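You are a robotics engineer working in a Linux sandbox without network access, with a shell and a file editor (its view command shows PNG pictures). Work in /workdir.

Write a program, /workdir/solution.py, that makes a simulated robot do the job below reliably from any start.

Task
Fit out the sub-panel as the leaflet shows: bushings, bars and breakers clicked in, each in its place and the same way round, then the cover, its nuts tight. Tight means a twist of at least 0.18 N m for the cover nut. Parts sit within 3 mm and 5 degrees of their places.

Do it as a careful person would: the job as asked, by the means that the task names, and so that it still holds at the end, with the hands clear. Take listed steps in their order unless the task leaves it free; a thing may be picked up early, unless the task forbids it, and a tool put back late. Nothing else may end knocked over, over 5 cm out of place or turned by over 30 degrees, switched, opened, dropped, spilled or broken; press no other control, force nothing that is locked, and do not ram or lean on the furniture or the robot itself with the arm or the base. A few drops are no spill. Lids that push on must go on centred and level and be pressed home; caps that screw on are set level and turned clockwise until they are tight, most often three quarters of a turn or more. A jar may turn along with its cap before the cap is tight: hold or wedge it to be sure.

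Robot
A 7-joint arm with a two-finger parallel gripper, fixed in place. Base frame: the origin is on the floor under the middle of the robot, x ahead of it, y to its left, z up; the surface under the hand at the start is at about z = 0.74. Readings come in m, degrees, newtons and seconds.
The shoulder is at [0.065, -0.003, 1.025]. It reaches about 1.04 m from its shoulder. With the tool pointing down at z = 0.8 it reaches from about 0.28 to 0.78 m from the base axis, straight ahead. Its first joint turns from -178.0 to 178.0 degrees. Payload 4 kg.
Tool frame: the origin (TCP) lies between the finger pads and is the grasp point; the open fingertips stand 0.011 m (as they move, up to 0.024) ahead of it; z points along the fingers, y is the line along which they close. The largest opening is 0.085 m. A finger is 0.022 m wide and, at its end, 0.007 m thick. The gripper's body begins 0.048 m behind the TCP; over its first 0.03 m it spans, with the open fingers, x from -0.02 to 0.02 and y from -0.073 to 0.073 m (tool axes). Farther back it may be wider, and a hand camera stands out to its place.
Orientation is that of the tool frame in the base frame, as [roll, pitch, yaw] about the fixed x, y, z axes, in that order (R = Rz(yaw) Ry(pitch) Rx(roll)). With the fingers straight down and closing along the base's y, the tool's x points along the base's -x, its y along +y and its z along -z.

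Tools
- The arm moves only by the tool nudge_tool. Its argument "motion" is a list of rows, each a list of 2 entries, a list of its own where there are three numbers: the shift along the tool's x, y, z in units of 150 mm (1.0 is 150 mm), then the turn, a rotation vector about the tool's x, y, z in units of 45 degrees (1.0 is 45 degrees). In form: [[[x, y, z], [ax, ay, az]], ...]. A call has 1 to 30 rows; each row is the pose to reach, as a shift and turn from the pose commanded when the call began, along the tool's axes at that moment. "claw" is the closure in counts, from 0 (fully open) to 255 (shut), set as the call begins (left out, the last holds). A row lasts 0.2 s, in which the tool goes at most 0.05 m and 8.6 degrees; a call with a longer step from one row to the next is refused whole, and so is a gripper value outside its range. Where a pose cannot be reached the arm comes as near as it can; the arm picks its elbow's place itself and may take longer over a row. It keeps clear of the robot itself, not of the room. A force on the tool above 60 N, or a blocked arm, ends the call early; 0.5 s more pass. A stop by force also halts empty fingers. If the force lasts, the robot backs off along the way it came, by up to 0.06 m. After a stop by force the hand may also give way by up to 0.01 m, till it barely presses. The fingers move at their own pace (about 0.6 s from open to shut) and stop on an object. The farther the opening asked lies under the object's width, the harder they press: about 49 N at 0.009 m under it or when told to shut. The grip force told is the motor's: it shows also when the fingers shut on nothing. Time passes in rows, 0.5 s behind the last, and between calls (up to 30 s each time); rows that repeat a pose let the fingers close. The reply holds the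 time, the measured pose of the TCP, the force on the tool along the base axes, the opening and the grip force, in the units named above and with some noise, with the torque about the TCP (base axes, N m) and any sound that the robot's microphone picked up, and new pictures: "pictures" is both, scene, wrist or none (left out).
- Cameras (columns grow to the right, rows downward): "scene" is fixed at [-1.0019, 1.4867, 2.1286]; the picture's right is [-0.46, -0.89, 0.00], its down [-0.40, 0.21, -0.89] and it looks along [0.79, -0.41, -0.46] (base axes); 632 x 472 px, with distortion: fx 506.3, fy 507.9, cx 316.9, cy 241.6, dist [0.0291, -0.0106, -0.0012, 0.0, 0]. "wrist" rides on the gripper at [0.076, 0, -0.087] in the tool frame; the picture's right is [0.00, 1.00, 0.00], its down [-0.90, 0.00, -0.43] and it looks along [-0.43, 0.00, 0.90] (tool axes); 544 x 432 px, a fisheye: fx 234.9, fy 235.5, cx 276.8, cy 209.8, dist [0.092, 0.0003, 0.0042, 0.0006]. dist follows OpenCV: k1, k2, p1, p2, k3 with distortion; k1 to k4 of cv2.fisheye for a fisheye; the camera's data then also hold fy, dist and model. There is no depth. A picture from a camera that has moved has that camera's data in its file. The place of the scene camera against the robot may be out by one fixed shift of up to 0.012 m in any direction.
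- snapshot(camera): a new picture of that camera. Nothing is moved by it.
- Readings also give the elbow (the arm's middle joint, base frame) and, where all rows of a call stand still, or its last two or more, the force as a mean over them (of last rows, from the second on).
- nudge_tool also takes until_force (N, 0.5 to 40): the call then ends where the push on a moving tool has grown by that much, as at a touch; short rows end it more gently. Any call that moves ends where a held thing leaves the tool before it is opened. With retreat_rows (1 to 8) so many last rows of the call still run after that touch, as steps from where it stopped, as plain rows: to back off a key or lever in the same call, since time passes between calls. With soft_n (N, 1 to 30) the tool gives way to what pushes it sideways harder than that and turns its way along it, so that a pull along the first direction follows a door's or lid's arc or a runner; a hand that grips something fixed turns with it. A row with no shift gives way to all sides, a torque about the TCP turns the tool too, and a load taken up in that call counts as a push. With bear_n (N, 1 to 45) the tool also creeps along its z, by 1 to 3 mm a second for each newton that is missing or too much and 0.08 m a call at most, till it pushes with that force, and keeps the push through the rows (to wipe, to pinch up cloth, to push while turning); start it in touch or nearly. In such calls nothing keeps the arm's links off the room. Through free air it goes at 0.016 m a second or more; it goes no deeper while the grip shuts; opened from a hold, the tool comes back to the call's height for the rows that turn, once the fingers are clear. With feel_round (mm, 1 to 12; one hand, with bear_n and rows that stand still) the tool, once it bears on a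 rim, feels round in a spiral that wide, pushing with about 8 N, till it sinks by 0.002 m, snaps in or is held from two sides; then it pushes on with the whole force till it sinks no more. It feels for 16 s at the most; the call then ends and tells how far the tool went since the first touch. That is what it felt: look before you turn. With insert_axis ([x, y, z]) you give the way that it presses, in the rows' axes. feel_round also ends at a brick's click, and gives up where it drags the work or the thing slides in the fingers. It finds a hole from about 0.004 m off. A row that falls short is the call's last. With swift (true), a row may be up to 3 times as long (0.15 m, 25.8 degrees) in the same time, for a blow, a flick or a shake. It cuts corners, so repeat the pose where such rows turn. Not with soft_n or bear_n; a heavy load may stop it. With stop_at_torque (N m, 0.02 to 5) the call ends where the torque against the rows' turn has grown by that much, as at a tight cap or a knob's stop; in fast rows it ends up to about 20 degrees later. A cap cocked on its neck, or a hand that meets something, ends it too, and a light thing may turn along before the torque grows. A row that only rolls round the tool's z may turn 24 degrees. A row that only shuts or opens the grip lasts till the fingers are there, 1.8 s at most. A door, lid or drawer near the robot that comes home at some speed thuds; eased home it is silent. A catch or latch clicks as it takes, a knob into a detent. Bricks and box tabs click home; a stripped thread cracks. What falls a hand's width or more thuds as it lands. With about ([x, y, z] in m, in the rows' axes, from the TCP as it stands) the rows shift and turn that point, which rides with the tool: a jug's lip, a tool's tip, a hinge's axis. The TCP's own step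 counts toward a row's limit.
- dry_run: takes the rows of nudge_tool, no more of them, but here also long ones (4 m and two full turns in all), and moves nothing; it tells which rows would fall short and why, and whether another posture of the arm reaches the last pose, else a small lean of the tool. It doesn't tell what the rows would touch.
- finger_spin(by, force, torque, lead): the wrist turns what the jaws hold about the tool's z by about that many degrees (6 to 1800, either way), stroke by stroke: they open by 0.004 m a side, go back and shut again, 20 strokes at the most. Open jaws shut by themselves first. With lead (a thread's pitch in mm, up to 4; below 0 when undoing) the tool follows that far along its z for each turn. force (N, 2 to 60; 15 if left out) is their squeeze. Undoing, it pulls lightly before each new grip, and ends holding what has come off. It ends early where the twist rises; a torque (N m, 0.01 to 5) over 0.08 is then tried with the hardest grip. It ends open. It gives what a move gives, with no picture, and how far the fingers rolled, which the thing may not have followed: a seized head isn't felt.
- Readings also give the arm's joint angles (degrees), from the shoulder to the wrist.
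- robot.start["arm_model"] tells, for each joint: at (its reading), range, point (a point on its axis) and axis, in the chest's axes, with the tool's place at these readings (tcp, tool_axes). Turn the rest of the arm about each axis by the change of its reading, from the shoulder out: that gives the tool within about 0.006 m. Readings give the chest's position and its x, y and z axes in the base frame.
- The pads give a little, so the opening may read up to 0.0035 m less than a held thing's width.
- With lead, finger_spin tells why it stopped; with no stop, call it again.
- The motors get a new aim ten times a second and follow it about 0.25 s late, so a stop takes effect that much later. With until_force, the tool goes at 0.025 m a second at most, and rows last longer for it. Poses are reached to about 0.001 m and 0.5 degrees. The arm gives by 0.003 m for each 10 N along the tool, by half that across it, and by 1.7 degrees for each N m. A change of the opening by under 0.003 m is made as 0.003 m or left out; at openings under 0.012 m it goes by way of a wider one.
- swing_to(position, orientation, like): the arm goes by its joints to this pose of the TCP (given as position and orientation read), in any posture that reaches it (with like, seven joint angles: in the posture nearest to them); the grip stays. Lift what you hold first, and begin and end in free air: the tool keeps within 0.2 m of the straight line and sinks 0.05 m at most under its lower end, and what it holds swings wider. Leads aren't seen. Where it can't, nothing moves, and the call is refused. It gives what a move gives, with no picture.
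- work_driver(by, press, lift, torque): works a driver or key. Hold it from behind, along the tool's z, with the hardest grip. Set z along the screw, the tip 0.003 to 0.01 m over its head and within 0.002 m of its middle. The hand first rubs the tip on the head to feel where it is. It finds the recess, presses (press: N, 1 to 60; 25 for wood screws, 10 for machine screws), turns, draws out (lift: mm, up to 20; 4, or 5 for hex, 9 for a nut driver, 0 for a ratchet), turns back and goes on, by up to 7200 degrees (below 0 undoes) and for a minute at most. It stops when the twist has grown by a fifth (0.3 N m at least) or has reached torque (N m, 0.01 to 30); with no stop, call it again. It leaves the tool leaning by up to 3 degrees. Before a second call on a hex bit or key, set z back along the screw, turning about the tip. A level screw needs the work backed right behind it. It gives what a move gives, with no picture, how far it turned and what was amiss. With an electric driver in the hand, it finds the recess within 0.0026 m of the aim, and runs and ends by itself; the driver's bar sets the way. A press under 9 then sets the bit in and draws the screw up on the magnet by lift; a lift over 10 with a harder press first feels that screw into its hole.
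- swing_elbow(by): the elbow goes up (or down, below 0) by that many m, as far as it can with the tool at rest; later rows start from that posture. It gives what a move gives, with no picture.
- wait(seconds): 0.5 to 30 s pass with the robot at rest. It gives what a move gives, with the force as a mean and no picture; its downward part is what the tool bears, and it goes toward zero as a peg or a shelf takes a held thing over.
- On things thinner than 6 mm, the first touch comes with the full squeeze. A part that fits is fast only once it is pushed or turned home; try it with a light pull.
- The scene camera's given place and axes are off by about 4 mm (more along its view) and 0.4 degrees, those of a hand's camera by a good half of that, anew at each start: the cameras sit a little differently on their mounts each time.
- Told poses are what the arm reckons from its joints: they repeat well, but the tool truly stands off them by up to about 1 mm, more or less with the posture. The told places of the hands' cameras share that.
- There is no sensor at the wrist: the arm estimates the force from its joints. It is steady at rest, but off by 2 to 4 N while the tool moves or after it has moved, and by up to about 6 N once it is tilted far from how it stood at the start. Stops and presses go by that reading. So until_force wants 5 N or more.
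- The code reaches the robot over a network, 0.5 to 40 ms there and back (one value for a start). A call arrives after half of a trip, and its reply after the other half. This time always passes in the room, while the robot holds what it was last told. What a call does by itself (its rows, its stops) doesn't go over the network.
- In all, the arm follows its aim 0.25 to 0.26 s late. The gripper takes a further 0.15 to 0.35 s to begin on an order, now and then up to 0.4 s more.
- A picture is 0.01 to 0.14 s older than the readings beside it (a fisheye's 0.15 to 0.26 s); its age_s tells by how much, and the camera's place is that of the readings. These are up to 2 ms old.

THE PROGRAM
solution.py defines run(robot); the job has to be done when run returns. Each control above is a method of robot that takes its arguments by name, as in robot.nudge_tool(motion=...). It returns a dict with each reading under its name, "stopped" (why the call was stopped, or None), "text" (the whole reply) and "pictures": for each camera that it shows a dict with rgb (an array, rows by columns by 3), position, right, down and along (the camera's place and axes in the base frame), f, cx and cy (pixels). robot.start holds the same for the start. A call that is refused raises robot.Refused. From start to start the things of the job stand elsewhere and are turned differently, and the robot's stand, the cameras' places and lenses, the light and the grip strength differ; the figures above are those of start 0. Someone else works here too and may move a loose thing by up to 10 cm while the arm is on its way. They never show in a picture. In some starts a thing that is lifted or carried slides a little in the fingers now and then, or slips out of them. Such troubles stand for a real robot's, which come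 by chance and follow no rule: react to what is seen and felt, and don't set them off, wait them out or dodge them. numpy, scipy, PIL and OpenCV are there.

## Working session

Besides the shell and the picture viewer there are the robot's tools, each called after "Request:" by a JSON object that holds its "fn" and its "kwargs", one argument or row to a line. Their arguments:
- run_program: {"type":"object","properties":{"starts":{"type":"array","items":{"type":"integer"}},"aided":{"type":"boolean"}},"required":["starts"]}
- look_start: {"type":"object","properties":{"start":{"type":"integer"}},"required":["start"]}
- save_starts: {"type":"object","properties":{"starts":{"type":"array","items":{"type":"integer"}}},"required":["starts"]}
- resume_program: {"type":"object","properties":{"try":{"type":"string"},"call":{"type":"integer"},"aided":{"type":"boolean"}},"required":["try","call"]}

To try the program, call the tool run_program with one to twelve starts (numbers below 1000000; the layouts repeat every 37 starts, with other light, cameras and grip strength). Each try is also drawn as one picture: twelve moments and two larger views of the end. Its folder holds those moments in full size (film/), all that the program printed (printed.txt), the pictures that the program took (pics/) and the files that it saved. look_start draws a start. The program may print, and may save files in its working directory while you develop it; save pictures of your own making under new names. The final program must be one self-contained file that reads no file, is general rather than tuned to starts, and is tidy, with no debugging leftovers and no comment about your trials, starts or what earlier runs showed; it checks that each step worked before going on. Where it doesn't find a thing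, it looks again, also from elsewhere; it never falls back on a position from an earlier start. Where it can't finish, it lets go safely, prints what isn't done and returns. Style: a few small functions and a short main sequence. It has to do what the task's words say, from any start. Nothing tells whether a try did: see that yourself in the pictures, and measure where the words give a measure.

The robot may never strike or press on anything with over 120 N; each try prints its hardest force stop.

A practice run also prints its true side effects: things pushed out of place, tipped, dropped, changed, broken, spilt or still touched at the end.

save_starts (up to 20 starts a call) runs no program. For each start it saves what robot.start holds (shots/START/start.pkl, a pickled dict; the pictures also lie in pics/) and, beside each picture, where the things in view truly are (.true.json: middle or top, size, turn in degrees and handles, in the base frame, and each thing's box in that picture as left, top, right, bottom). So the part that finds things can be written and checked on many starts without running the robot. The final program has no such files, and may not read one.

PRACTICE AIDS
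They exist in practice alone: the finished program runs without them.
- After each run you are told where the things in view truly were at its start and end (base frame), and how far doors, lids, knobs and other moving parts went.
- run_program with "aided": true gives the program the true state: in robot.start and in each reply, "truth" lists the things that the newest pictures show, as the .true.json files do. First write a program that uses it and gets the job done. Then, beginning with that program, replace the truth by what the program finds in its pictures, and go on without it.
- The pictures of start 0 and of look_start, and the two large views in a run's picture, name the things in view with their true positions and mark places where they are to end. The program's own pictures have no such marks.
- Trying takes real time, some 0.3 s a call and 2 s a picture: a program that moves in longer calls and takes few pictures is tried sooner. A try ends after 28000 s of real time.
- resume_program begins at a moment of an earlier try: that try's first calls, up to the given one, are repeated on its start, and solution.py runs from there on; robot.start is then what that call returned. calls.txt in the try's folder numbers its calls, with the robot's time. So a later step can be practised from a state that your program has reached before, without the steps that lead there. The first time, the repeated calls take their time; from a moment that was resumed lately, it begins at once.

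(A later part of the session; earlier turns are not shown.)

```bash
cd /workdir && cat src/e_arm.py src/f_plan.py
```

```text
# ---------------------------------------------------------------- arm and hand

UPPER_ARM, FOREARM, HAND = 0.4208, 0.3143, 0.3095
FULL_REACH = 0.722
OPEN = 0.085
DOWN = turn(Y, 180)
CAMERA = shift(0.076, 0, -0.087) @ turn(Y, -25.5) @ turn(Z, 90)


def wrist_of(tools):
    return tools[..., :3, 3] - HAND * tools[..., :3, 2] - SHOULDER


def joints_for(tools):
    """Joint angles for many tool poses, with the elbow up."""
    wrist = wrist_of(tools)
    span = norm(wrist)
    elbow = np.arccos(np.clip((span ** 2 - UPPER_ARM ** 2 - FOREARM ** 2) / (2 * UPPER_ARM * FOREARM), -1, 1))
    swing = np.arctan2(wrist[:, 1], wrist[:, 0])
    lift = np.arccos(wrist[:, 2] / span) - np.arctan2(FOREARM * np.sin(elbow), UPPER_ARM + FOREARM * np.cos(elbow))
    hand = Rotation.from_euler("ZY", np.c_[swing, lift + elbow]).inv().as_matrix() @ tools[:, :3, :3] * (-1, -1, 1)
    return np.degrees(np.c_[swing, lift, 0 * lift, elbow, -np.arctan2(hand[:, 1, 2], hand[:, 0, 2]),
                            np.arccos(np.clip(hand[:, 2, 2], -1, 1)), -np.arctan2(hand[:, 2, 1], -hand[:, 2, 0])])


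def tool_for(joints):
    swing, lift, _, elbow, roll, bend, spin = joints
    return (shift(*SHOULDER) @ turn(Z, swing) @ turn(Y, lift) @ shift(z=UPPER_ARM) @ turn(Y, elbow) @ shift(z=FOREARM)
            @ turn(Z, -roll) @ turn(Y, bend) @ shift(z=HAND) @ turn(Z, 180 - spin))


def reachable(tools):
    swing, _, _, elbow, roll, bend, spin = joints_for(tools).T
    return ((norm(wrist_of(tools)) < FULL_REACH) & (abs(swing) < 150) & (elbow < 138) & (abs(roll) < 110)
            & (bend > 14) & (bend < 112) & (abs(spin) < 152))


def tip_depth(opening):
    """How far the fingertips stand ahead of the tool's origin."""
    return np.sqrt(0.0575 ** 2 - (opening / 2 - 0.0057) ** 2) - 0.0332


def hand_blocks(opening):
    """The corners of convex blocks that enclose pads, fingers, palm, camera and wrist, in the tool frame."""
    half, tip = opening / 2, tip_depth(opening)
    rings = [(0.011, half, half + 0.0075, tip), (0.011, half, half + 0.009, tip - 0.018),
             (0.0135, half, half + 0.016, tip - 0.0375), (0.0195, half, half + 0.031, tip - 0.045),
             (0.0195, 0.005, 0.062 + half * 0.3, -0.068), (0.0195, 0.005, 0.062 + half * 0.3, -0.095)]
    rings = [lattice((-x, x), (inner, outer), [z]) for x, inner, outer, z in rings]
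    blocks = [np.vstack(pair) * (1, side, 1) for pair in itertools.pairwise(rings) for side in (-1, 1)]
    return blocks + [lattice((-0.032, 0.032), (-0.042, 0.042), (-0.063, -0.14)),
                     lattice((0.03, 0.095), (-0.025, 0.025), (-0.08, -0.13)),
                     lattice((-0.045, 0.045), (-0.045, 0.045), (-0.125, -0.36))]


def between(start, end, step=0.045, angle=8.0):
    """Poses on the straight way from one pose to another, without the first."""
    distance, degrees = gap(start, end)
    shares = spread(0, 1, 1 / max(distance / step, degrees / angle, 1))[1:]
    rotation = rotation_of(inverse(start) @ end)
    return [shift(*(s * (end - start)[:3, 3])) @ start @ turn(rotation, s) for s in shares]


def by_joints(start, end):
    """Poses on the way that the joints take from one pose to another, without the first."""
    first, last = joints_for(np.array([start, end]))
    for count in itertools.count(1):
        poses = [tool_for(first + (last - first) * k / count) for k in range(count + 1)]
        if all(d < 0.04 and a < 7.5 for d, a in itertools.starmap(gap, itertools.pairwise(poses))):
            return poses[1:]


def within_reach(tool):
    """The pose, drawn toward the robot and set more upright as far as it has to be."""
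    for _ in range(12):
        wrist = wrist_of(tool)
        excess = norm(wrist[:2]) - np.sqrt(FULL_REACH ** 2 - wrist[2] ** 2)
        tool = shift(*(-max(excess, 0) * unit(wrist[:2]))) @ tool
        too_bent = joints_for(tool[None])[0, 5] - 114
        if too_bent < 0.2:
            break
        tool = tool @ turn(unit(np.cross(tool[2, :3], Z)), min(too_bent, 8) / 2)
    return tool


class Arm:
    """The robot with its last reading, what it has heard, and an estimate of the pose that it was last told to take."""

    def __init__(self, robot):
        self.robot, self.reading, self.sounds = robot, robot.start, ""
        self.aim, self.trust = self.pose, 0
        self.calls = 0  #dbg

    @property
    def pose(self):
        pose = shift(*self.reading["position"])
        pose[:3, :3] = Rotation.from_euler("xyz", self.reading["orientation"], degrees=True).as_matrix()
        return pose

    @property
    def opening(self):
        return self.reading["width"]

    @property
    def force(self):
        return np.array(self.reading.get("mean force", self.reading["force"]))

    def call(self, control, **arguments):
        try:
            self.reading = control(**arguments)
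        except self.robot.Refused as refusal:
            raise Trouble(f"a call was refused ({refusal})") from None
        self.sounds += str(self.reading.get("heard", ""))
        self.calls += 1  #dbg
        if self.reading.get("heard") or self.reading["stopped"]: note("    !", self.calls, self.reading.get("heard", ""), (self.reading["stopped"] or "")[:70], self.reading["force"])  #dbg

    def send(self, poses, free=True, **options):
        """One call. Each move in free air ends with a small random miss, so many of them tell the aim better than one."""
        steps = inverse(self.aim) @ np.array(poses)
        rows = np.stack([steps[:, :3, 3] / 0.15, rotation_of(steps) / 45], 1)
        self.call(self.robot.nudge_tool, motion=rows.tolist(), **options)
        miss = inverse(poses[-1]) @ self.pose
        if self.reading["stopped"] or "bear_n" in options or (free and norm(miss[:3, 3]) > 0.0025):
            self.aim, self.trust = self.pose, 0
        elif abs(rows).max() > 1e-6:
            self.trust = min(self.trust + free, 5)
            self.aim = poses[-1] @ twist(np.r_[miss[:3, 3], rotation_of(miss)] * free / max(self.trust, 1))

    def stay(self, rows=1, **options):
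        self.send([self.aim] * rows, free=False, **options)

    def follow(self, poses, step=0.045, **options):
        """Go through poses in free air."""
        poses = [pose for pair in itertools.pairwise([self.aim] + poses) for pose in between(*pair, step)]
        for first in range(0, len(poses), 28):
            stretch = poses[first:first + 28]
            self.send(between(self.aim, stretch[0]) + stretch[1:], **options)
            if not self.reading["stopped"] and 0.004 < gap(self.pose, stretch[-1])[0] < 0.03:
                self.send(between(self.aim, stretch[-1]), **options)
            distance, degrees = gap(self.pose, stretch[-1])
            if self.reading["stopped"] or distance > 0.006 or degrees > 3:
                note("    short", round(distance, 4), round(degrees, 1), self.reading["joint angles"], joints_for(stretch[-1][None]).round())  #dbg
                raise Trouble(self.reading["stopped"]) if self.reading["stopped"] else FellShort("the arm fell short")

    def sink(self, goal):
        """Come down from above the goal, stopping at a touch; gives the height that is left."""
        for _ in range(3):
            height = max(self.aim[2, 3] - goal[2, 3], 0.001)
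            way = [within_reach(shift(z=z) @ goal) for z in spread(0, height, max(0.005, height / 25))[-2::-1]]
            self.send(between(self.aim, way[0]) + way[1:], until_force=9)
            left = self.pose[2, 3] - goal[2, 3]
            if not self.reading["stopped"] or left < 0.002 or left > height - 0.002:
                break
        return left

    def align(self, pose, points):
        """Nudge the hand until these points of its frame stand right above where that pose puts them."""
        for tries in range(14):
            if norm(carry(self.pose - pose, points)[:, :2]).max() < 0.00025 + 0.00004 * tries:
                break
            self.follow([shift(z=0.0005 * (tries % 2)) @ pose])

    def bear(self, newtons, rows, **options):
        """Push straight down with that force."""
        self.stay(rows, bear_n=newtons, insert_axis=(-self.aim[2, :3]).tolist(), **options)

    def swing(self, pose):
        """Go to a pose with the elbow up."""
        self.call(self.robot.swing_to, position=pose[:3, 3].tolist(), like=joints_for(pose[None])[0].tolist(),
                  orientation=Rotation.from_matrix(pose[:3, :3]).as_euler("xyz", degrees=True).tolist())
        self.aim, self.trust = self.pose, 1

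    def straighten(self):
        """Bring the elbow back up if it has strayed; gives how far it still stands to one side."""
        if abs(self.reading["joint angles"] - joints_for(self.pose[None])[0]).max() > 20:
            with suppress(Trouble):
                self.call(self.robot.swing_elbow, by=0.3)
                self.aim, self.trust = self.pose, 1
        return abs((self.reading["elbow"] - SHOULDER) @ unit(np.cross(Z, wrist_of(self.pose))))

    def grip(self, opening):
        self.stay(claw=int(np.clip(255 * (1 - opening / OPEN), 0, 255)))

# ---------------------------------------------------------------- room for the hand

def disc(radius):
    return cv2.getStructuringElement(cv2.MORPH_ELLIPSE, (2 * radius + 1,) * 2)


@functools.cache
def hand_points(width, play):
    """Points on the hand as it stands open around that width, and the margin that each one needs."""
    opening, points, margins = min(width + play, OPEN), [], []
    for index, (block, widest) in enumerate(zip(hand_blocks(opening), hand_blocks(OPEN))):
        margin = 0 if index < 4 else 1 if index < 10 else 2
        sizes = norm(widest[[4, 2, 1]] - widest[0])
        shares = lattice(*[spread(0, 1, (0.0075, 0.02, 0.032)[margin] / size) for size in sizes])
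        shares = shares[(shares % 1 == 0).any(1), None]
        points.append(np.where(lattice(*[(False, True)] * 3), shares, 1 - shares).prod(-1) @ block)
        margins += [margin] * len(shares)
    return np.concatenate(points) + (tip_depth(width) - tip_depth(opening)) * Z, np.array(margins)


def footprints(things):
    """Points over the bench: where things stand, and the strip beside and behind the parts board where parts are laid."""
    spans = {"parts board": lattice((-0.135, 0.26), (-0.15, 0.32), [0]), "cover board": SHAPES["cover board"].corners}
    return np.vstack([carry(thing.pose, spans.get(thing.kind, thing.shape.centre[None])) for thing in things])


class Terrain:
    """A height map of the things on the bench, also grown by ever wider margins."""
    CELL, CORNER, SIZE = 0.002, np.array([-0.5, -0.9], np.float32), (900, 1100)
    MARGINS = ((1, 0.001), (2, 0.002), (4, 0.004), (7, 0.01), (11, 0.018))

    def __init__(self, things, bench=None):
        self.heights, self.bench, self.reserved = np.full(self.SIZE, BENCH_Z, np.float32), bench, SHOULDER
        for thing in things:
            points = from_above(thing, 0.7 * self.CELL)[0]
            np.maximum.at(self.heights.ravel(), self.cells(points), points[:, 2])
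        self.grown = np.array([cv2.dilate(self.heights, disc(cells)) + up for cells, up in self.MARGINS])

    def cells(self, points):
        return np.ravel_multi_index([((points[..., k] - self.CORNER[k]) / self.CELL).astype(int) for k in (0, 1)], self.SIZE, "clip")

    def room(self, tools, points, margins):
        """For each tool pose: by how many margins its points stay clear beyond those that they need, from -1 to 2."""
        if len(tools) > 1 and len(tools) * len(points) > 200000:
            return np.concatenate([self.room(half, points, margins) for half in np.array_split(tools, 2)])
        points = carry(tools.astype(np.float32), points.astype(np.float32))
        cells = self.cells(points) + margins * self.heights.size
        return sum((points[..., 2] > self.grown[more:].take(cells)).all(-1) for more in range(3)) - 1

    def free_spots(self, radius, near, count=6):
        """Level places well inside the bench's edge, with room for a thing of that radius and, if possible, the hand."""
        outline = cv2.convexHull(((self.bench[:, :2] - self.CORNER) / self.CELL).astype(np.int32)[:, ::-1])
        level = (cv2.morphologyEx(self.heights, cv2.MORPH_GRADIENT, disc(1)) < 1e-4) & (self.heights < BENCH_Z + 0.008)
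        inside, room = (cv2.distanceTransform(np.uint8(area), cv2.DIST_L2, 5) * self.CELL
                        for area in (cv2.fillConvexPoly(np.zeros(self.SIZE), outline, 1), level))
        places = lattice(*map(np.arange, self.SIZE)).reshape(*self.SIZE, 2) * self.CELL + self.CORNER
        off_middle = abs(norm(places - SHOULDER[:2]) - 0.54)
        score = 1 + np.minimum(room, 0.085) - 0.1 * off_middle - 0.03 * norm(places - near[:2])
        score *= (room > radius + 0.004) & (inside > radius) & (off_middle < 0.18) & (norm(places - self.reserved[:2]) > 0.13)
        spots = []
        while len(spots) < count and score.any():
            cell = np.unravel_index(score.argmax(), score.shape)
            spots.append(shift(*places[cell], self.heights[cell]))
            score[norm(places - places[cell]) < 0.09] = 0
        return spots


def lean_into_reach(tools):
    """The tool poses, leaned about their origins so that the wrist has room to rise a little, and by how much."""
    toward = SHOULDER - 0.03 * Z - tools[:, :3, 3]
    span, back = norm(toward), -tools[:, :3, 2]
    allowed = np.arccos(np.clip((span ** 2 + HAND ** 2 - (FULL_REACH - 0.004) ** 2) / (2 * span * HAND), -1, 1))
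    angles = np.maximum(np.arccos(np.clip((unit(toward) * back).sum(1), -1, 1)) - allowed, 0)
    leaned = tools.copy()
    leaned[:, :3, :3] = Rotation.from_rotvec(unit(np.cross(back, toward)) * angles[:, None]).as_matrix() @ tools[:, :3, :3]
    return leaned, np.degrees(angles)


# ---------------------------------------------------------------- grasps

PLAY, TIGHT_PLAY = 0.0095, 0.0045
# Where each sort of thing can be taken: a block in millimetres, the axis along which the fingers close, and a cost.
HOLDS = {
    "breaker": [((12.1, 21, (53.5, 70)), 1, 0), ((12.1, 37.5, (10, 53.5)), 1, 1),
                ((12.1, 21, (10, 70)), 0, 0.3), ((9.6, 21, (0, 70)), 2, 1.5),
                ((12.1, (-37.5, -25), (10, 53.5)), 2, 1.5), ((12.1, (25, 37.5), (10, 55)), 2, 2)],
    "bar": [((37.5, 6, (0, 19.6)), 1, 0), ((37.5, 6, (0, 19.6)), 0, 0.5), ((33, 6, (0, 21.2)), 2, 1)],
    "bushing": [((4, 11.7, (13, 34.3)), 1, 0), ((7, 7, (1, 34.3)), 2, 2)],
    "nut": [((4, 13, (5, 15)), 1, 0)],
    "cover": [((20, around(y, 4.8), (2, 22)), 1, 0) for y in (-45, 45)],
}


class Grasps:
    """The ways to hold a kind of thing: tool poses in its frame, widths, how poor each hold is and if it is central."""

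    def __init__(self, kind):
        self.kind, found = kind, []
        for extents, axis, cost in HOLDS[kind.split()[-1]]:
            block = np.array(box("pale", *extents)[2]) / 1000
            if kind == "double breaker":
                block[0] += (-0.0125, 0.0125)
            found += self.on_block(block.mean(1), np.ptp(block, axis=1) / 2, axis, cost)
        self.tools, self.widths, self.flaws, self.central = map(np.array, zip(*found))

    def on_block(self, middle, half, axis, cost):
        shape, width = SHAPES[self.kind], round(2 * half[axis], 4)
        tip, hand = tip_depth(width), hand_points(width, 0.002)[0]
        hand = hand[norm(hand) < 2 * shape.radius + 0.03]
        pad = lattice(np.arange(-0.0105, 0.011, 0.001), [0], tip - np.arange(0.0005, 0.035, 0.001))
        facing = np.eye(4)
        facing[:3, :3] = np.roll(np.eye(3), axis - 1, 0)
        for pitch in range(0, 360, 15):
            straight = shift(*middle) @ facing @ turn(Y, pitch)
            across, _, along = half @ abs(straight[:3, :3])
            depths = np.geomspace(0.004, min(0.028, 2 * along + 0.002), 7 if pitch % 45 else 13)
            for aside, depth in lattice(across * np.array([0, -0.22, 0.22, -0.5, 0.5, -0.85, 0.85]), depths):
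                tool = straight @ shift(aside, 0, depth - along - tip)
                touch = carry(tool, pad)
                touch = touch[(abs(touch - middle) <= half).all(1)]
                contact = len(touch) * 1e-6 / min(2.8 * np.delete(half, axis).prod(), 2.5e-4)
                if contact > 0.3:
                    lever = norm(np.delete(touch.mean(0) - shape.centre, axis))
                    flaw = cost + 5 * max(1 - contact, 0) ** 2 + (lever / 0.04) ** 2 + abs(aside) / 0.03
                    central = axis < 2 and abs(touch.mean(0)[1 - axis]) < 0.003
                    for held in (tool, tool @ turn(Z, 180)):
                        if shape.distance(carry(held, hand)).min() > 0.0008:
                            misses = held @ np.array([shift(x, 0, 0.0015) for x in (-0.002, 0.002)])
                            yield held, width, flaw + (shape.distance(carry(misses, hand)).min() < 0), central

    def variants(self, pose):
        """The poses that look the same as this one."""
        if self.kind in ROUND:
            pose = pose @ turn(Z, np.degrees(np.arctan2(pose[2, 1], pose[2, 0])))
        step = 20 if self.kind in ROUND else 180 if "bar" in self.kind else 360
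        return np.array([pose @ turn(Z, yaw) for yaw in range(0, 360, step)])

    def costs(self, pose, terrain, tilt_scale=40, leeway=1e-6, play=PLAY):
        """What each grasp costs with the thing at that pose (inf where it cannot be made), and the tool's pose."""
        costs, best = np.full(len(self.tools), np.inf), np.zeros_like(self.tools)
        for variant, width in itertools.product(self.variants(pose), set(self.widths)):
            _, closing, pointing = (variant[2, :3] @ self.tools[:, :3, :3]).T
            at = np.flatnonzero((self.widths == width) & (pointing < -0.55) & (abs(closing) < 0.22))
            points, margins = hand_points(width, play)
            at = at[terrain.room(variant @ self.tools[at], points[::12], margins[::12]) >= 0]
            if len(at):
                tools, leans = lean_into_reach(variant @ self.tools[at])
                able = reachable(tools) & (leans < leeway)
                at, tools, leans = at[able], tools[able], leans[able]
                cost = np.array([np.inf, 2.5, 0.7, 0])[terrain.room(tools, points, margins) + 1]
                cost += ((180 - lean(tools)) / tilt_scale) ** 2 + (leans / 3) ** 2
                better = cost < costs[at]
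                costs[at[better]], best[at[better]] = cost[better], tools[better]
        return costs, best


grasps_for = functools.cache(Grasps)


# ---------------------------------------------------------------- from where a thing lies to where it belongs

REGRASP = 5


def stages(thing, terrain):
    """Poses in which the thing can be set down: upright, or as it lies now."""
    rests = ways_to_rest(thing.kind)
    rests = [rests[0]] + [min(rests, key=lambda rest: -rest[2, :3] @ thing.pose[2, :3])] * int(lean(thing.pose) > 45)
    poses = []
    for rest in rests:
        radius = norm(carry(rest, thing.shape.skin(0.01))[:, :2]).max()
        yaws = [0] if thing.kind in ROUND and lean(rest) < 1 else range(0, 360, 30)
        poses += [spot @ turn(Z, yaw) @ rest for spot in terrain.free_spots(radius, thing.centre) for yaw in yaws]
    return poses


class Move:
    """The first move of the cheapest way to a goal or, with no goal, to any free spot."""

    def __init__(self, thing, goal, terrain):
        grasps = grasps_for(thing.kind)
        (wide, starts), (tight, tight_starts) = (grasps.costs(thing.pose, terrain, leeway=14, play=p) for p in (PLAY, TIGHT_PLAY))
        here = np.where(np.isfinite(wide), wide, tight + 3)
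        direct, ends = grasps.costs(thing.pose if goal is None else goal, terrain, tilt_scale=14)
        direct = np.where(grasps.central & (goal is not None), direct, np.inf) + grasps.flaws
        straight, staged = direct + (0 if thing.flat or thing.kind == "cover" else 30), np.full(len(here), np.inf)
        if np.isfinite(here).any() and (here + straight).min() >= REGRASP + direct.min() and (stops := stages(thing, terrain)):
            there = np.array([grasps.costs(pose, terrain)[0] for pose in stops])
            for _ in range(2):
                onward = REGRASP + (there + np.minimum(direct, staged)).min(1, keepdims=True)
                via = there + grasps.flaws + (0 if goal is None else onward)
                staged = via.min(0)
        total = here + np.minimum(straight, staged)
        best = total.argmin()
        self.cost, self.last = total[best], straight[best] <= staged[best]
        if not self.last:
            ends = grasps.costs(stops[via[:, best].argmin()], terrain)[1]
        self.grasp, self.width, self.put = grasps.tools[best], grasps.widths[best], ends[best]
        self.take, self.play = (starts[best], PLAY) if np.isfinite(wide[best]) else (tight_starts[best], TIGHT_PLAY)
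```

```bash
cd /workdir && cat src/g_world.py
```

```text
# ---------------------------------------------------------------- moving about and looking

SAFE_Z = BENCH_Z + 0.105
HOVER = shift(z=0.03)
BREAKERS = ["double breaker"] + 2 * list(TWINS)
SMALL_PARTS = ["ground bar", "neutral bar"] + 3 * ["bushing"]
NUTS = 4 * ["nut"]


def aimed(eye, target, roll):
    """The tool pose that puts the camera at the eye, with the target a little above the middle of its picture."""
    along, camera = unit(target - eye), shift(*eye)
    right = unit(np.cross(heading(roll), along))
    camera[:3, :3] = np.transpose([right, np.cross(along, right), along])
    return camera @ turn(X, -12) @ inverse(CAMERA)


def on_bench(pose):
    return shift(*pose[:2, 3], BENCH_Z) @ turn(Z, np.degrees(np.arctan2(pose[1, 0], pose[0, 0])))


class Workplace:
    """The arm, and what is known of the things on the bench."""

    def __init__(self, robot):
        self.arm, self.things, self.bench = Arm(robot), [], None
        self.can, self.fitted = None, {}
        self.held, self.grasp, self.width, self.origin = None, None, 0, None
        self.last_seen, self.overviews = {}, itertools.cycle((0, -1, 1))

    def others(self, *left_out):
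        return [thing for thing in self.things if thing not in left_out and thing is not self.held]

    def loose(self):
        return [thing for thing in self.others(self.can, *self.fitted) if thing.kind not in FURNITURE]

    def missing(self, kinds):
        return list((Counter(kinds) - Counter(thing.kind for thing in self.things)).elements())

    def terrain(self, *left_out):
        return Terrain(self.others(*left_out), self.bench)

    def place_can(self, pose):
        self.can.pose = pose
        for thing, seat in self.fitted.items():
            thing.pose = pose @ seat

    def seat(self, thing, seat, fast):
        self.fitted[thing], thing.pose, thing.fast = seat, self.can.pose @ seat, fast

    def unseat(self, thing, reason):
        """Count a part as loose again, so that it is looked for and taken anew."""
        del self.fitted[thing]
        raise Trouble(f"the {thing.kind} {reason}")

    def panel(self):
        """The can with all that is fitted in it, as one thing."""
        solids = [solid for thing, seat in self.fitted.items() for solid in thing.shape.shifted(seat[:3, 3])]
        return Thing("can", on_bench(self.can.pose), Shape(*self.can.shape.solids, *solids))

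    def in_can(self, thing):
        return (abs(carry(inverse(self.can.pose), thing.centre[None])[0, :2]) < (0.125, 0.11)).all()

    # ---- moving

    def outline(self):
        """Points on the hand and on what it holds, in the tool frame, and the margins that they need."""
        points, margins = hand_points(0, OPEN)
        if self.held:
            load = carry(inverse(self.grasp), self.held.shape.skin(self.held.shape.radius / 8))
            points, margins = np.vstack([points, load]), np.r_[margins, np.ones(len(load), int)]
        return points, margins

    def raised(self, tool):
        """The pose, lifted till the hand and its load are above all but the leaflet."""
        return within_reach(shift(z=max(SAFE_Z - carry(tool, self.outline()[0])[:, 2].min(), 0)) @ tool)

    def climb(self, height):
        if height > 0.002:
            self.arm.follow([within_reach(shift(z=z) @ self.arm.aim) for z in spread(0, height, 0.015)[1:]])

    def rise(self):
        self.climb((self.raised(self.arm.aim) - self.arm.aim)[2, 3])

    def stand_back(self):
        """Go to an easy posture, high above the bench, from wherever the arm has got to."""
        note("  stand back", self.arm.reading["joint angles"])  #dbg
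        with suppress(Trouble):
            self.climb(1.0 - self.arm.aim[2, 3])
        side = np.degrees(np.arctan2(*(self.arm.pose[:3, 3] - SHOULDER)[1::-1]))
        self.arm.swing(shift(*SHOULDER) @ turn(Z, side) @ shift(0.5, 0, 0) @ turn(Z, 180) @ DOWN)

    def lowered(self, way):
        """The way, brought down as far as there is room, so that a load has not far to fall."""
        terrain = Terrain(self.others() + [Thing("cover", self.can.pose @ shift(z=0.07))])
        points = carry(np.array(way), self.outline()[0])
        spare = np.maximum((points[..., 2] - terrain.grown[-1].take(terrain.cells(points))).min(1) - 0.006, 0)
        steps = np.arange(len(way))
        spare = (ndimage.minimum_filter1d(spare, 3, mode="nearest") + 0.03 * abs(steps - steps[:, None])).min(1)
        return [shift(z=-down) @ pose for down, pose in zip(spare, way)]

    def travel(self, goal):
        """Go up, and across to stand above the goal; nearer to the robot if something is in the way."""
        arm, terrain = self.arm, self.terrain()
        if not self.held:
            self.rise()
        if arm.straighten() > 0.17 and not self.held:
            self.stand_back()
        ends = [self.raised(arm.aim), self.raised(goal)]
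        for back in (0, 0.04, 0.08, 0.15):
            inner = [shift(*(-back * unit(wrist_of(end)[:2]))) @ end for end in ends]
            way = [self.raised(pose) for pose in by_joints(*inner)]
            if terrain.room(np.array(way), *self.outline()).min() >= 0:
                way = ends[:1] + (between(ends[0], inner[0]) + way + between(inner[1], ends[1]) if back else way)
                way = self.lowered(way) if self.held else way
                self.climb((way[0] - arm.aim)[2, 3])
                return arm.follow(way[1:])
        raise Trouble("there is no free way")

    def sink(self, goal, slack=0.0025):
        if self.arm.sink(goal) > slack:
            raise Trouble("the hand met something on its way down")

    # ---- looking

    def look(self):
        """Take a picture; gives a view of the surroundings and one that also shows what the hand holds."""
        self.arm.stay(pictures="wrist")
        picture, tool = self.arm.reading["pictures"]["wrist"], self.arm.pose
        hand = [carry(tool, block) for block in hand_blocks(self.arm.opening)[:-2]]
        solids = zip(self.held.shape.low, self.held.shape.high) if self.held else []
        load = [carry(tool @ inverse(self.grasp), 1.0 * lattice(*zip(low, high))) for low, high in solids]
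        return View(picture, hand + load), View(picture, hand)

    def look_at(self, target, count, distance, subject=None):
        """Views of a spot from several sides."""
        sides = [Z] + [turn(heading(side), tilt)[:3, 2] for tilt in (20, 35, 50) for side in range(0, 360, 30)]
        spots, costs = target + lattice(*[(-0.01, 0.01)] * 2, [0.005]), []
        for side in sides:
            offsets = spots - target - distance * side
            hidden = backdrop(self.others(subject), target + distance * side, unit(offsets))[0] < norm(offsets) - 0.015
            costs += [3 * hidden.mean() + 2 * (1 - side[2])] * 8
        tools = np.array([self.raised(aimed(target + distance * side, target, roll)) for side in sides for roll in range(0, 360, 45)])
        able = reachable(tools) & (lean(tools) > 125) & (self.terrain().room(tools, *self.outline()) > 0)
        sights = unit((tools @ CAMERA)[:, :3, 3] - target)
        costs = np.where(able, costs, np.inf) + 10 * norm((tools @ CAMERA)[:, :3, 3] - target - distance * np.repeat(sides, 8, 0))
        views = []
        while len(views) < count and able.any():
            best = (costs + abs(joints_for(tools) - joints_for(self.arm.aim[None])).max(1) / 150).argmin()
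            self.travel(tools[best])
            views.append(self.look()[0])
            costs += 2.5 * np.maximum(1 - norm(sights - sights[best]) / 0.8, 0)
            costs += 0.5 * np.maximum(tools[:, :3, 0] @ tools[best, :3, 0], 0)
        return views

    def add(self, kinds, views, middle, reach, hints=()):
        """Look for such things in the views, and keep those that are found."""
        found = discover(kinds, views, self.others(), middle, reach, hints) if kinds and views else []
        self.things += found
        for thing in found:
            if not freedom(thing) and thing.kind != "leaflet":
                lay_flat(thing, views, self.others(thing))
            note("  found", thing.kind, thing.centre * 1000, "lean", lean(thing.pose), thing.flat, "share", fit(Thing(thing.kind, thing.pose), views, self.others(thing), (2,)), "gain", np.divide(*evidence(thing, views, self.others(thing))))  #dbg
        return found

    def need(self, kind, views, middle, reach):
        if not self.add([kind], views, middle, reach):
            raise Trouble(f"the {kind} was not found")
        return self.things[-1]

    def overview(self):
        """Views of the whole bench, from other places each time."""
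        arm, views = self.arm, []
        arm.follow([within_reach(shift(z=max(1.12 - arm.pose[2, 3], 0)) @ arm.pose)])
        for side in np.array([85, 50, 15, -20, -45]) + 8 * next(self.overviews):
            with suppress(Trouble):
                arm.swing(aimed(SHOULDER + 0.54 * heading(side) + 0.195 * Z, SHOULDER + 0.66 * heading(side) - 0.285 * Z, side + 180))
                views.append(self.look()[0])
        return views

    def survey(self):
        """Find the can, set the camera right on it, and find all the rest."""
        self.things, View.mount = [], np.eye(4)
        views, middle = self.overview(), np.array([0.4, 0.25, BENCH_Z])
        self.can = self.need("can", views, middle, 0.75)
        self.need("leaflet", views, middle, 0.75)
        close = self.look_at(self.can.centre, 6, 0.22, self.can)
        calibrate(self.can, views + close)
        share = fit(self.can, close, reaches=(2,), slack=SLIDING)
        note("mount", off(View.mount, np.eye(4)), share, self.can.pose[:3, 3] * 1000)  #dbg
        if share < 0.3:
            raise Trouble("the can does not stand as it first seemed to")
        cover = self.need("cover", views, middle, 0.75).centre
        parts = np.median([thing.centre for thing in discover(BREAKERS, views, self.things, middle, 0.75)] or [middle], 0)
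        close = self.look_at(parts, 7, 0.29)
        for kinds in (BREAKERS, SMALL_PARTS):
            self.add(kinds, close, parts, 0.33)
        self.need("parts board", views + close, parts, 0.33)
        close = self.look_at(cover - 0.08 * unit(cover - SHOULDER), 3, 0.3)
        self.need("cover board", views + close, cover, 0.4)
        self.add(NUTS, close, cover, 0.35)
        self.bench = footprints(self.things)
        return True

    def find_can(self):
        """Look for the can around the place where it was."""
        views, others, panel = self.look_at(self.can.centre, 4, 0.3, self.can), self.others(self.can, *self.fitted), self.panel()
        guesses = [panel] + Survey(views, others, panel.centre, 0.35, 0.01).guesses("can", np.eye(4), 2)
        guesses = [Thing("can", on_bench(guess.pose) @ turn(Z, flip), panel.shape) for guess in guesses for flip in (0, 180)]
        shares = {guess: fit(guess, views, others, (8, 5, 3, 2), SLIDING) for guess in guesses if gap(guess.pose, panel.pose)[1] < 90}
        note("  find can", list(shares.values()))  #dbg
        if max(shares.values()) > 0.3:
            self.place_can(max(shares, key=shares.get).pose)

    def find(self, kind):
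        """The handiest loose thing of that kind. Any that are not accounted for are first looked for all over the bench."""
        group = next((kinds for kinds in (BREAKERS, SMALL_PARTS, NUTS) if kind in kinds), [kind])
        areas = [self.last_seen.get(kind)] + [thing.centre for thing in self.things if thing.kind in ("parts board", "can", "cover board")]
        for middle in areas:
            if middle is not None and kind in self.missing(group):
                note("  search", kind, middle * 1000)  #dbg
                self.add(self.missing(group), self.look_at(middle, 5, 0.27), middle, 0.33)
        known = [thing for thing in self.loose() if thing.kind == kind]
        if not known:
            raise Trouble(f"no {kind} was found")
        return known[0] if len(known) == 1 else min(known, key=lambda thing: (
            not self.in_can(thing), 5 * (lean(thing.pose) > 45) + grasps_for(kind).costs(thing.pose, self.terrain(thing), leeway=14)[0].min()))

    def inspect(self, thing):
        """Look closely at a thing and its neighbours; gives the thing as it is found now, or None."""
        middle = self.last_seen[thing.kind] = thing.centre
        views = self.look_at(middle, 2, max(0.2, 1.5 * thing.shape.radius), thing)
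        gone = [thing]
        for other in self.loose():
            if other is not thing and norm(other.centre - middle) < 0.17:
                gain, size = evidence(other, views, self.others(other))
                if gain < 0.05 * size and size > other.shape.radius ** 2:
                    note("  gone", other.kind, gain / size)  #dbg
                    gone.append(other)
        self.things = [other for other in self.things if other not in gone]
        found = self.add([other.kind for other in gone], views, middle, 0.12 + thing.shape.radius + 0.1 * (len(gone) > 1), [thing])
        found = [other for other in found if other.kind == thing.kind]
        if found: note("  inspected", off(found[0].pose, thing.pose))  #dbg
        return min(found, key=lambda other: norm(other.centre - middle), default=None)
```

```bash
cd /workdir && cat src/h_hands.py src/z_job.py
```

```text
# ---------------------------------------------------------------- taking and putting

def take(work, thing, move):
    """Take a thing as planned, after a last look at it from just above; false if it is stuck in the can."""
    arm = work.arm
    thing.pose = min(grasps_for(thing.kind).variants(thing.pose), key=lambda pose: gap(pose @ move.grasp, move.take)[1])
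    work.travel(move.take)
    arm.grip(move.width + move.play)
    work.sink(HOVER @ move.take)
    seen = Thing(thing.kind, thing.pose)
    yaw_slack = 1e-3 if thing.kind in ROUND and lean(thing.pose) < 45 else 2
    share = fit(seen, work.look()[:1], work.others(thing), slack=(0.002, 0.002, 0.0002, 0.1, 0.1, yaw_slack))
    note("  hover", share, off(seen.pose, thing.pose))  #dbg
    if share < 0.15 or norm(seen.centre - thing.centre) > 0.003:
        raise Trouble(f"the {thing.kind} is not where it was")
    tool, thing.pose = seen.pose @ inverse(thing.pose) @ move.take, seen.pose
    work.sink(tool)
    miss = inverse(thing.pose @ move.grasp) @ arm.pose
    arm.grip(0)
    note("  grip", arm.opening * 1000, move.width * 1000, off(arm.pose, tool))  #dbg
    if abs(arm.opening - move.width) > 0.004:
        raise Trouble(f"the fingers did not close on the {thing.kind}")
    work.grasp = move.grasp @ shift(miss[0, 3], 0, miss[2, 3]) @ turn(Y, rotation_of(miss)[1])
    work.held, work.width, work.origin = thing, move.width, thing.pose
    if work.in_can(thing):
        arm.send(between(arm.aim, shift(z=0.012) @ arm.aim, 0.002), until_force=12)
        note("  pull", arm.force, arm.reading["stopped"])  #dbg
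        if arm.reading["stopped"] and arm.opening > move.width - 0.004:
            arm.send(between(arm.aim, tool), free=False)
            let_go(work)
            work.rise()
            return False
    arm.follow([within_reach(HOVER @ arm.aim)], step=0.01)
    return True


def dump(work, view, tag):  #dbg
    import pickle  #dbg
    picture = work.arm.reading["pictures"]["wrist"]  #dbg
    pickle.dump((tag, picture, View.mount, work.arm.pose, work.arm.opening, work.held.kind, work.grasp, work.held.flat, [(t.kind, t.pose) for t in work.others()]), open(f"hold{work.arm.calls:04}.pkl", "wb"))  #dbg
def check_hold(work, view):
    """See whether the thing sits in the fingers as it was taken, or else how it does."""
    thing, tool = work.held, work.arm.pose
    dump(work, view, "check")  #dbg
    thing.pose = tool @ inverse(work.grasp)
    near, slid = Thing(thing.kind, thing.pose), Thing(thing.kind, thing.pose)
    share = fit(near, [view], work.others(), (2,), (0.0003, 0.0003, 0.0003, 0.2, 0.2, 0.2), tool)
    best = fit(slid, [view], work.others(), (12, 6, 3, 2), (0.003, 0.0003, 0.003, 0.4, 4, 0.4), tool)
    note("  hold", share, best, off(inverse(tool) @ slid.pose, inverse(work.grasp)))  #dbg
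    if best < 0.15:
        raise Trouble(f"the {thing.kind} has shifted in the fingers")
    if best > 1.3 * share or not thing.flat or thing.kind == "cover":
        work.grasp = inverse(slid.pose) @ tool


def let_go(work):
    arm = work.arm
    work.held.pose = arm.pose @ inverse(work.grasp)
    arm.grip(work.width + PLAY)
    work.held = None


def put_down(work, pose):
    """Set the held thing down in that pose."""
    work.travel(pose @ work.grasp)
    check_hold(work, work.look()[1])
    work.sink(pose @ work.grasp, slack=0.005)
    note("  put", off(work.arm.pose @ inverse(work.grasp), pose), work.arm.force)  #dbg
    let_go(work)
    work.rise()


def set_aside(work):
    """Set the held thing on a free spot, or else back where it came from."""
    thing, terrain = work.held, work.terrain()
    poses = np.array(stages(thing, terrain) * (thing.kind != "cover") + [work.origin])
    tools = poses @ work.grasp
    room = terrain.room(tools, *hand_points(work.width, PLAY))
    costs = np.where(reachable(tools) & (room >= 0), (180 - lean(tools)) / 40 - room, 10)
    costs[-1] = 9
    work.travel(tools[costs.argmin()])
    work.arm.sink(tools[costs.argmin()])
    let_go(work)


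# ---------------------------------------------------------------- seating

# How far above its seat each sort of part first meets the rim of its place, and how far once it has entered.
ENTRY = {"bushing": (0.0095, 0.0022), "bar": (0.006, 0.0022), "breaker": (0.0095, 0.0022), "cover": (0.0125, 0), "nut": (0.0105, 0.006)}


def check_can(work, views):
    """See where the can stands as the arm reckons in this posture."""
    panel = work.panel()
    share = fit(panel, views, work.others(work.can, *work.fitted), slack=(0.002, 0.002, 0.001, 0.15, 0.15, 0.7))
    note("  can", share, off(panel.pose, work.can.pose))  #dbg
    if share < 0.2 or gap(panel.pose, work.can.pose)[0] > 0.005:
        raise CanMoved("the can is not where it was")
    work.place_can(panel.pose)


def height_over(work, seat):
    """How far the held thing is above its seat."""
    return (work.arm.pose @ inverse(work.grasp) - work.can.pose @ seat)[2, 3]


def hover(work, seat):
    """Hold the thing just above the rim of its place."""
    arm, thing, views = work.arm, work.held, []
    above = shift(z=ENTRY[thing.kind.split()[-1]][0] + 0.003) @ seat
    aside = shift(x=0.007 * (thing.kind in TWINS))
    work.travel(work.can.pose @ aside @ above @ work.grasp)
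    for low in (False, True):
        if low:
            work.sink(work.can.pose @ aside @ above @ work.grasp)
        around, near = work.look()
        views.append(around)
        check_hold(work, near)
        check_can(work, views)
    arm.align(work.can.pose @ above @ work.grasp, carry(inverse(work.grasp), thing.shape.corners[::2]))
    note("  aligned", off(arm.pose @ inverse(work.grasp), work.can.pose @ seat))  #dbg


def enter(work, seat):
    """Let the held thing sink into its place, feeling round for it where it lands on the rim."""
    arm, (rim, entered) = work.arm, ENTRY[work.held.kind.split()[-1]]
    for _ in range(2):
        hover(work, seat)
        arm.sounds = ""
        arm.bear(8, 10)
        note("  entered", off(arm.pose @ inverse(work.grasp), work.can.pose @ seat), arm.force)  #dbg
        if height_over(work, seat) > (rim + entered) / 2:
            arm.bear(14, 6)
            note("  pushed", off(arm.pose @ inverse(work.grasp), work.can.pose @ seat), arm.force)  #dbg
        if height_over(work, seat) > (rim + entered) / 2:
            arm.bear(10, 4, feel_round=3)
            note("  felt", off(arm.pose @ inverse(work.grasp), work.can.pose @ seat), arm.force)  #dbg
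        if height_over(work, seat) < (rim + entered) / 2 or "snap" in arm.sounds:
            return
        ease(arm)
    raise Trouble(f"the {work.held.kind} did not go into its place")


def ease(arm):
    """Take the push off."""
    for _ in range(3):
        arm.bear(2, 8)
        if arm.force[2] < 6:
            break


def press(arm, forces, lowest):
    """Push down ever harder till something snaps or the hand has come down that far; true if it snapped."""
    for newtons in forces:
        if "snap" in arm.sounds or arm.pose[2, 3] < lowest:
            break
        if newtons > 45:
            arm.send([shift(z=-0.0025) @ arm.aim] * 3, free=False)
        else:
            arm.bear(newtons, 10)
        note("  press", newtons, (arm.pose[2, 3] - lowest) * 1000, arm.force, arm.sounds)  #dbg
    ease(arm)
    return "snap" in arm.sounds


def insert(work, seat):
    """Bring the held part into its seat, press it if it is to click in, and let go."""
    arm, thing = work.arm, work.held
    enter(work, seat)
    forces = () if thing.kind in ("cover", "nut") else (22, 32, 42)
    snapped = press(arm, forces, arm.pose[2, 3] - height_over(work, seat) - 0.003)
    note("  pressed", snapped, off(arm.pose @ inverse(work.grasp), work.can.pose @ seat), arm.force)  #dbg
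    let_go(work)
    work.seat(thing, seat, snapped and bool(forces))
    work.rise()


def press_home(work, thing):
    """Push a part home with the fingertips: a breaker on its shoulders, others on their top."""
    opening, top = (0.047, 0.055) if "breaker" in thing.kind else (0, thing.shape.high[:, 2].max())
    tools = thing.pose @ shift(z=top + 0.008 + tip_depth(opening)) @ np.array([DOWN, turn(Z, 180) @ DOWN])
    tools = lean_into_reach(tools)[0]
    tool = tools[abs(joints_for(tools)[:, 6]).argmin()]
    work.travel(tool)
    check_can(work, work.look()[:1])
    work.arm.grip(opening)
    work.arm.sounds = ""
    snapped = work.arm.sink(tool) < 0.004 and press(work.arm, (15, 30, 45, 45, 50, 55), tool[2, 3] - 0.016)
    work.rise()
    if not snapped:
        work.unseat(thing, "did not click in")


def check_cover(work, cover):
    """See that the cover lies flat on the can, with the studs in its holes."""
    seen, views = Thing("cover", cover.pose), work.look_at(cover.centre, 2, 0.25, cover)
    share = fit(seen, views, work.others(cover))
    note("  cover", share, off(seen.pose, cover.pose))  #dbg
    if share < 0.25 or norm(carry(seen.pose - cover.pose, cover.shape.corners)).max() > 0.005:
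        work.unseat(cover, "does not lie flat on the can")


# ---------------------------------------------------------------- nuts

PITCH, NUT_WIDTH, TWIST = 0.001, 0.026, 0.3


def stroke_about(stud, terrain):
    """Tool poses about a stud, clockwise and down with the thread: a long stroke with the hand as upright as may be."""
    strokes = []
    for tilt in sorted(range(-35, 36, 5), key=abs):
        depth = (0.0085 - 0.011 * np.sin(np.radians(abs(tilt)))) / np.cos(np.radians(tilt))
        grasp = shift(z=0.012) @ turn(Y, tilt) @ DOWN @ shift(z=depth - tip_depth(NUT_WIDTH))
        tools = np.array([turn(Z, -yaw) @ grasp for yaw in range(0, 720, 8)])
        able = reachable(stud @ tools) & (terrain.room(stud @ tools, *hand_points(NUT_WIDTH, PLAY)) >= 0)
        for (part,) in ndimage.find_objects(ndimage.label(able)[0]):
            spare = max(part.stop - part.start - 30, 0) // 2
            strokes.append((min(part.stop - part.start, 16) - abs(tilt) / 3, tools[part][spare:spare + 30]))
    if not strokes:
        raise Trouble("the stud is out of reach")
    return np.array([shift(z=-PITCH * 8 * k / 360) @ tool for k, tool in enumerate(max(strokes, key=lambda s: s[0])[1])])


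def nut_height(work, nut, views):
    """Find a nut on its stud in the views; gives how far it is above its seat."""
    share = fit(nut, views, work.others(nut), (6, 3, 2), (0.001, 0.001, 0.003, 1e-3, 1e-3, 1e-3))
    offset = (nut.pose - work.can.pose @ work.fitted[nut])[:3, 3]
    note("  nut", share, offset * 1000, np.divide(*evidence(nut, views, work.others(nut))))  #dbg
    if share < 0.2 or norm(offset[:2]) > 0.004:
        work.unseat(nut, "is not on its stud")
    return offset[2]


def tighten(work, nut):
    """Turn a nut down its stud stroke by stroke, till it is seen to be down and twice resists at once."""
    arm, stud = work.arm, work.can.pose @ work.fitted[nut]
    stroke = stroke_about(stud, work.terrain(nut))
    note("  stroke", len(stroke) * 8 - 8, "tilt", 180 - lean(stroke[0]), "r", norm(stud[:2, 3] - SHOULDER[:2]), "call", arm.calls)  #dbg
    work.travel(stud @ stroke[0])
    arm.grip(NUT_WIDTH + PLAY)
    views = work.look()[:1]
    check_can(work, views)
    nut.pose = shift(z=0.004) @ nut.pose
    height, stud = nut_height(work, nut, views), work.can.pose @ work.fitted[nut]
    work.sink(stud @ stroke[0])
    total, unseen, firm = 0, 360, 0
    while firm < 3:
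        arm.grip(0)
        if abs(arm.opening - NUT_WIDTH) > 0.004:
            raise Trouble("the fingers did not close on the nut")
        arm.send(stud @ stroke, free=False, stop_at_torque=TWIST)
        stopped, row = arm.reading["stopped"], np.argmin([gap(arm.pose, tool)[1] for tool in stud @ stroke])
        note("  turn", row * 8, arm.force, arm.reading["torque"][2], arm.opening * 1000, off(arm.pose, stud @ stroke[row]))  #dbg
        arm.grip(NUT_WIDTH + PLAY)
        total, unseen = total + 8 * max(row, 10), unseen + 8 * row
        views = work.look()[:1] if stopped or unseen > 600 else []
        arm.follow(list(stud @ stroke[row::-1]))
        if views:
            height = nut_height(work, nut, views + work.look()[:1])
            stud[:2, 3], unseen = nut.pose[:2, 3], 0
            if height > max(0.01 - PITCH * total / 360, 0.0025):
                work.unseat(nut, "does not follow its thread")
        firm = firm + 1 if stopped and height < 0.0015 and (row < 5 or not firm) else 0
        if total > 4000:
            raise Trouble("the nut did not get tight")
    work.rise()


# ---------------------------------------------------------------- the job

# The leaflet's steps: what goes where, in millimetres in the can's frame, and what makes it fast.
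STEPS = (
    [("bushing", (x, SOCKET_Y, 12), press_home) for x in SOCKET_X]
    + [("ground bar", (HOLDER_X, HOLDER_Y, 30), press_home), ("neutral bar", (-HOLDER_X, HOLDER_Y, 30), press_home)]
    + [("double breaker", (SLOT_X[:2].mean(), 0, 12), press_home)]
    + [(f"{kind} breaker", (x, 0, 12), press_home)
       for kind, x in zip(("lighting", "arc fault", "outlet", "lighting", "outlet", "arc fault"), SLOT_X[2:])]
    + [("cover", (0, 0, 70), check_cover)]
    + [("nut", (x, y, 72), tighten) for x, y in STUDS])


def clear_around(work, thing):
    """Move the nearest neighbour of a thing that cannot be taken out of the way."""
    for other in sorted(work.loose(), key=lambda other: norm(other.centre - thing.centre)):
        if other is not thing and other.kind != "cover" and norm(other.centre - thing.centre) < 0.12 and other in work.things:
            if other := work.inspect(other):
                terrain = work.terrain(other)
                terrain.reserved = thing.centre
                move = Move(other, None, terrain)
                note(" park", other.kind, move.cost)  #dbg
                if np.isfinite(move.cost) and take(work, other, move):
                    return put_down(work, move.put @ inverse(move.grasp))
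    raise Trouble(f"the {thing.kind} cannot be taken")


def bring(work, kind, seat):
    """Bring a part one move nearer to its seat."""
    thing = work.inspect(work.find(kind))
    if not thing:
        return
    can = on_bench(work.can.pose)
    move = Move(thing, can @ seat, work.terrain(thing))
    note(" move", kind, "call", work.arm.calls, "t", work.arm.reading["t"], "cost", move.cost, move.last, "w", move.width * 1000, "tilt", 180 - lean(move.take), 180 - lean(move.put), move.play * 1000, move.put[:3, 3] * 1000)  #dbg
    if not np.isfinite(move.cost):
        clear_around(work, thing)
    elif not take(work, thing, move):
        if gap(thing.pose, can @ seat)[0] > 0.008:
            raise Trouble(f"the {kind} is stuck")
        work.seat(thing, seat, kind != "nut")
    elif move.last:
        insert(work, inverse(can) @ move.put @ inverse(move.grasp))
    else:
        put_down(work, move.put @ inverse(move.grasp))


def advance(work, kind, place, fasten):
    """Do the next thing that a step needs; true once its part is fast in its seat."""
    seat = shift(*np.divide(place, 1000))
    thing = next((thing for thing, other in work.fitted.items() if gap(other, seat)[0] < 0.001), None)
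    if not thing:
        bring(work, kind, seat)
    elif not thing.fast:
        fasten(work, thing)
        thing.fast = True
    return bool(thing)


def recover(work, trouble=None):
    """After a mishap: stop pushing, set down what the hand still holds, and lift the hand clear."""
    arm = work.arm
    arm.stay(4)
    if arm.force[2] > 8:
        ease(arm)
    if work.held and arm.opening < work.width - 0.005:
        note("  lost", work.held.kind, arm.pose[:3, 3] * 1000)  #dbg
        work.things.remove(work.held)
        work.last_seen[work.held.kind], work.held = np.r_[arm.pose[:2, 3], BENCH_Z], None
    if not work.held:
        arm.grip(max(arm.opening + 0.008, 0.02))
    if isinstance(trouble, FellShort):
        work.stand_back()
    work.rise()
    if isinstance(trouble, CanMoved):
        work.find_can()
    if work.held:
        set_aside(work)
        work.rise()


def persist(work, tries, action, *arguments):
    """Repeat an action till it is done, recovering from mishaps on the way."""
    trouble = None
    for _ in range(tries):
        try:
            if trouble:
                recover(work, trouble)
                trouble = None
            if action(work, *arguments):
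                return
        except Trouble as error:
            note(f"TROUBLE call {work.arm.calls}: {error}")  #dbg
            trouble = error
    raise trouble or Trouble("too many moves were needed")


def withdraw(work):
    """Empty the hand and take it well clear of the work."""
    for _ in range(3):
        with suppress(Trouble):
            recover(work)
            return work.arm.follow([within_reach(shift(z=0.08) @ work.arm.aim)])


def run(robot):
    work, left = Workplace(robot), list(STEPS)
    try:
        if "RESUME" in globals(): left = resume(work)  #dbg
        if "RESUME" in globals(): work.survey, Workplace.survey = None, lambda work: True  #dbg
        persist(work, 3, Workplace.survey)
        while left:
            if "QUICK" in globals() and len(left) == 4: left = [max(left, key=lambda s: norm(carry(work.can.pose, np.divide([s[1]], 1000))[0, :2]))]  #dbg
            keep(work, STEPS.index(left[0]))  #dbg
            persist(work, 20, advance, *left[0])
            left.pop(0)
        note("DONE call", work.arm.calls, "t", work.arm.reading["t"])  #dbg
    except Trouble as trouble:
        print(f"Stopped: {trouble}. Not done: {', '.join(kind for kind, _, _ in left)}.")
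    withdraw(work)
def keep(work, step):  #dbg
    import pickle  #dbg
    note("STEP", step, "call", work.arm.calls, "t", work.arm.reading["t"])  #dbg
    pickle.dump((View.mount, [(t.kind, t.pose, work.fitted.get(t)) for t in work.things], work.bench, work.arm.calls), open(f"state{step}.pkl", "wb"))  #dbg
def resume(work):  #dbg
    import pickle  #dbg
    View.mount, things, work.bench, work.arm.calls = pickle.load(open(RESUME[0], "rb"))  #dbg
    work.things = [Thing(k, p) for k, p, _ in things]  #dbg
    work.can = work.things[0]  #dbg
    work.fitted = {t: s for t, (_, _, s) in zip(work.things, things) if s is not None}  #dbg
    for t in work.fitted: t.fast = True  #dbg
    return STEPS[RESUME[1]:]  #dbg
```

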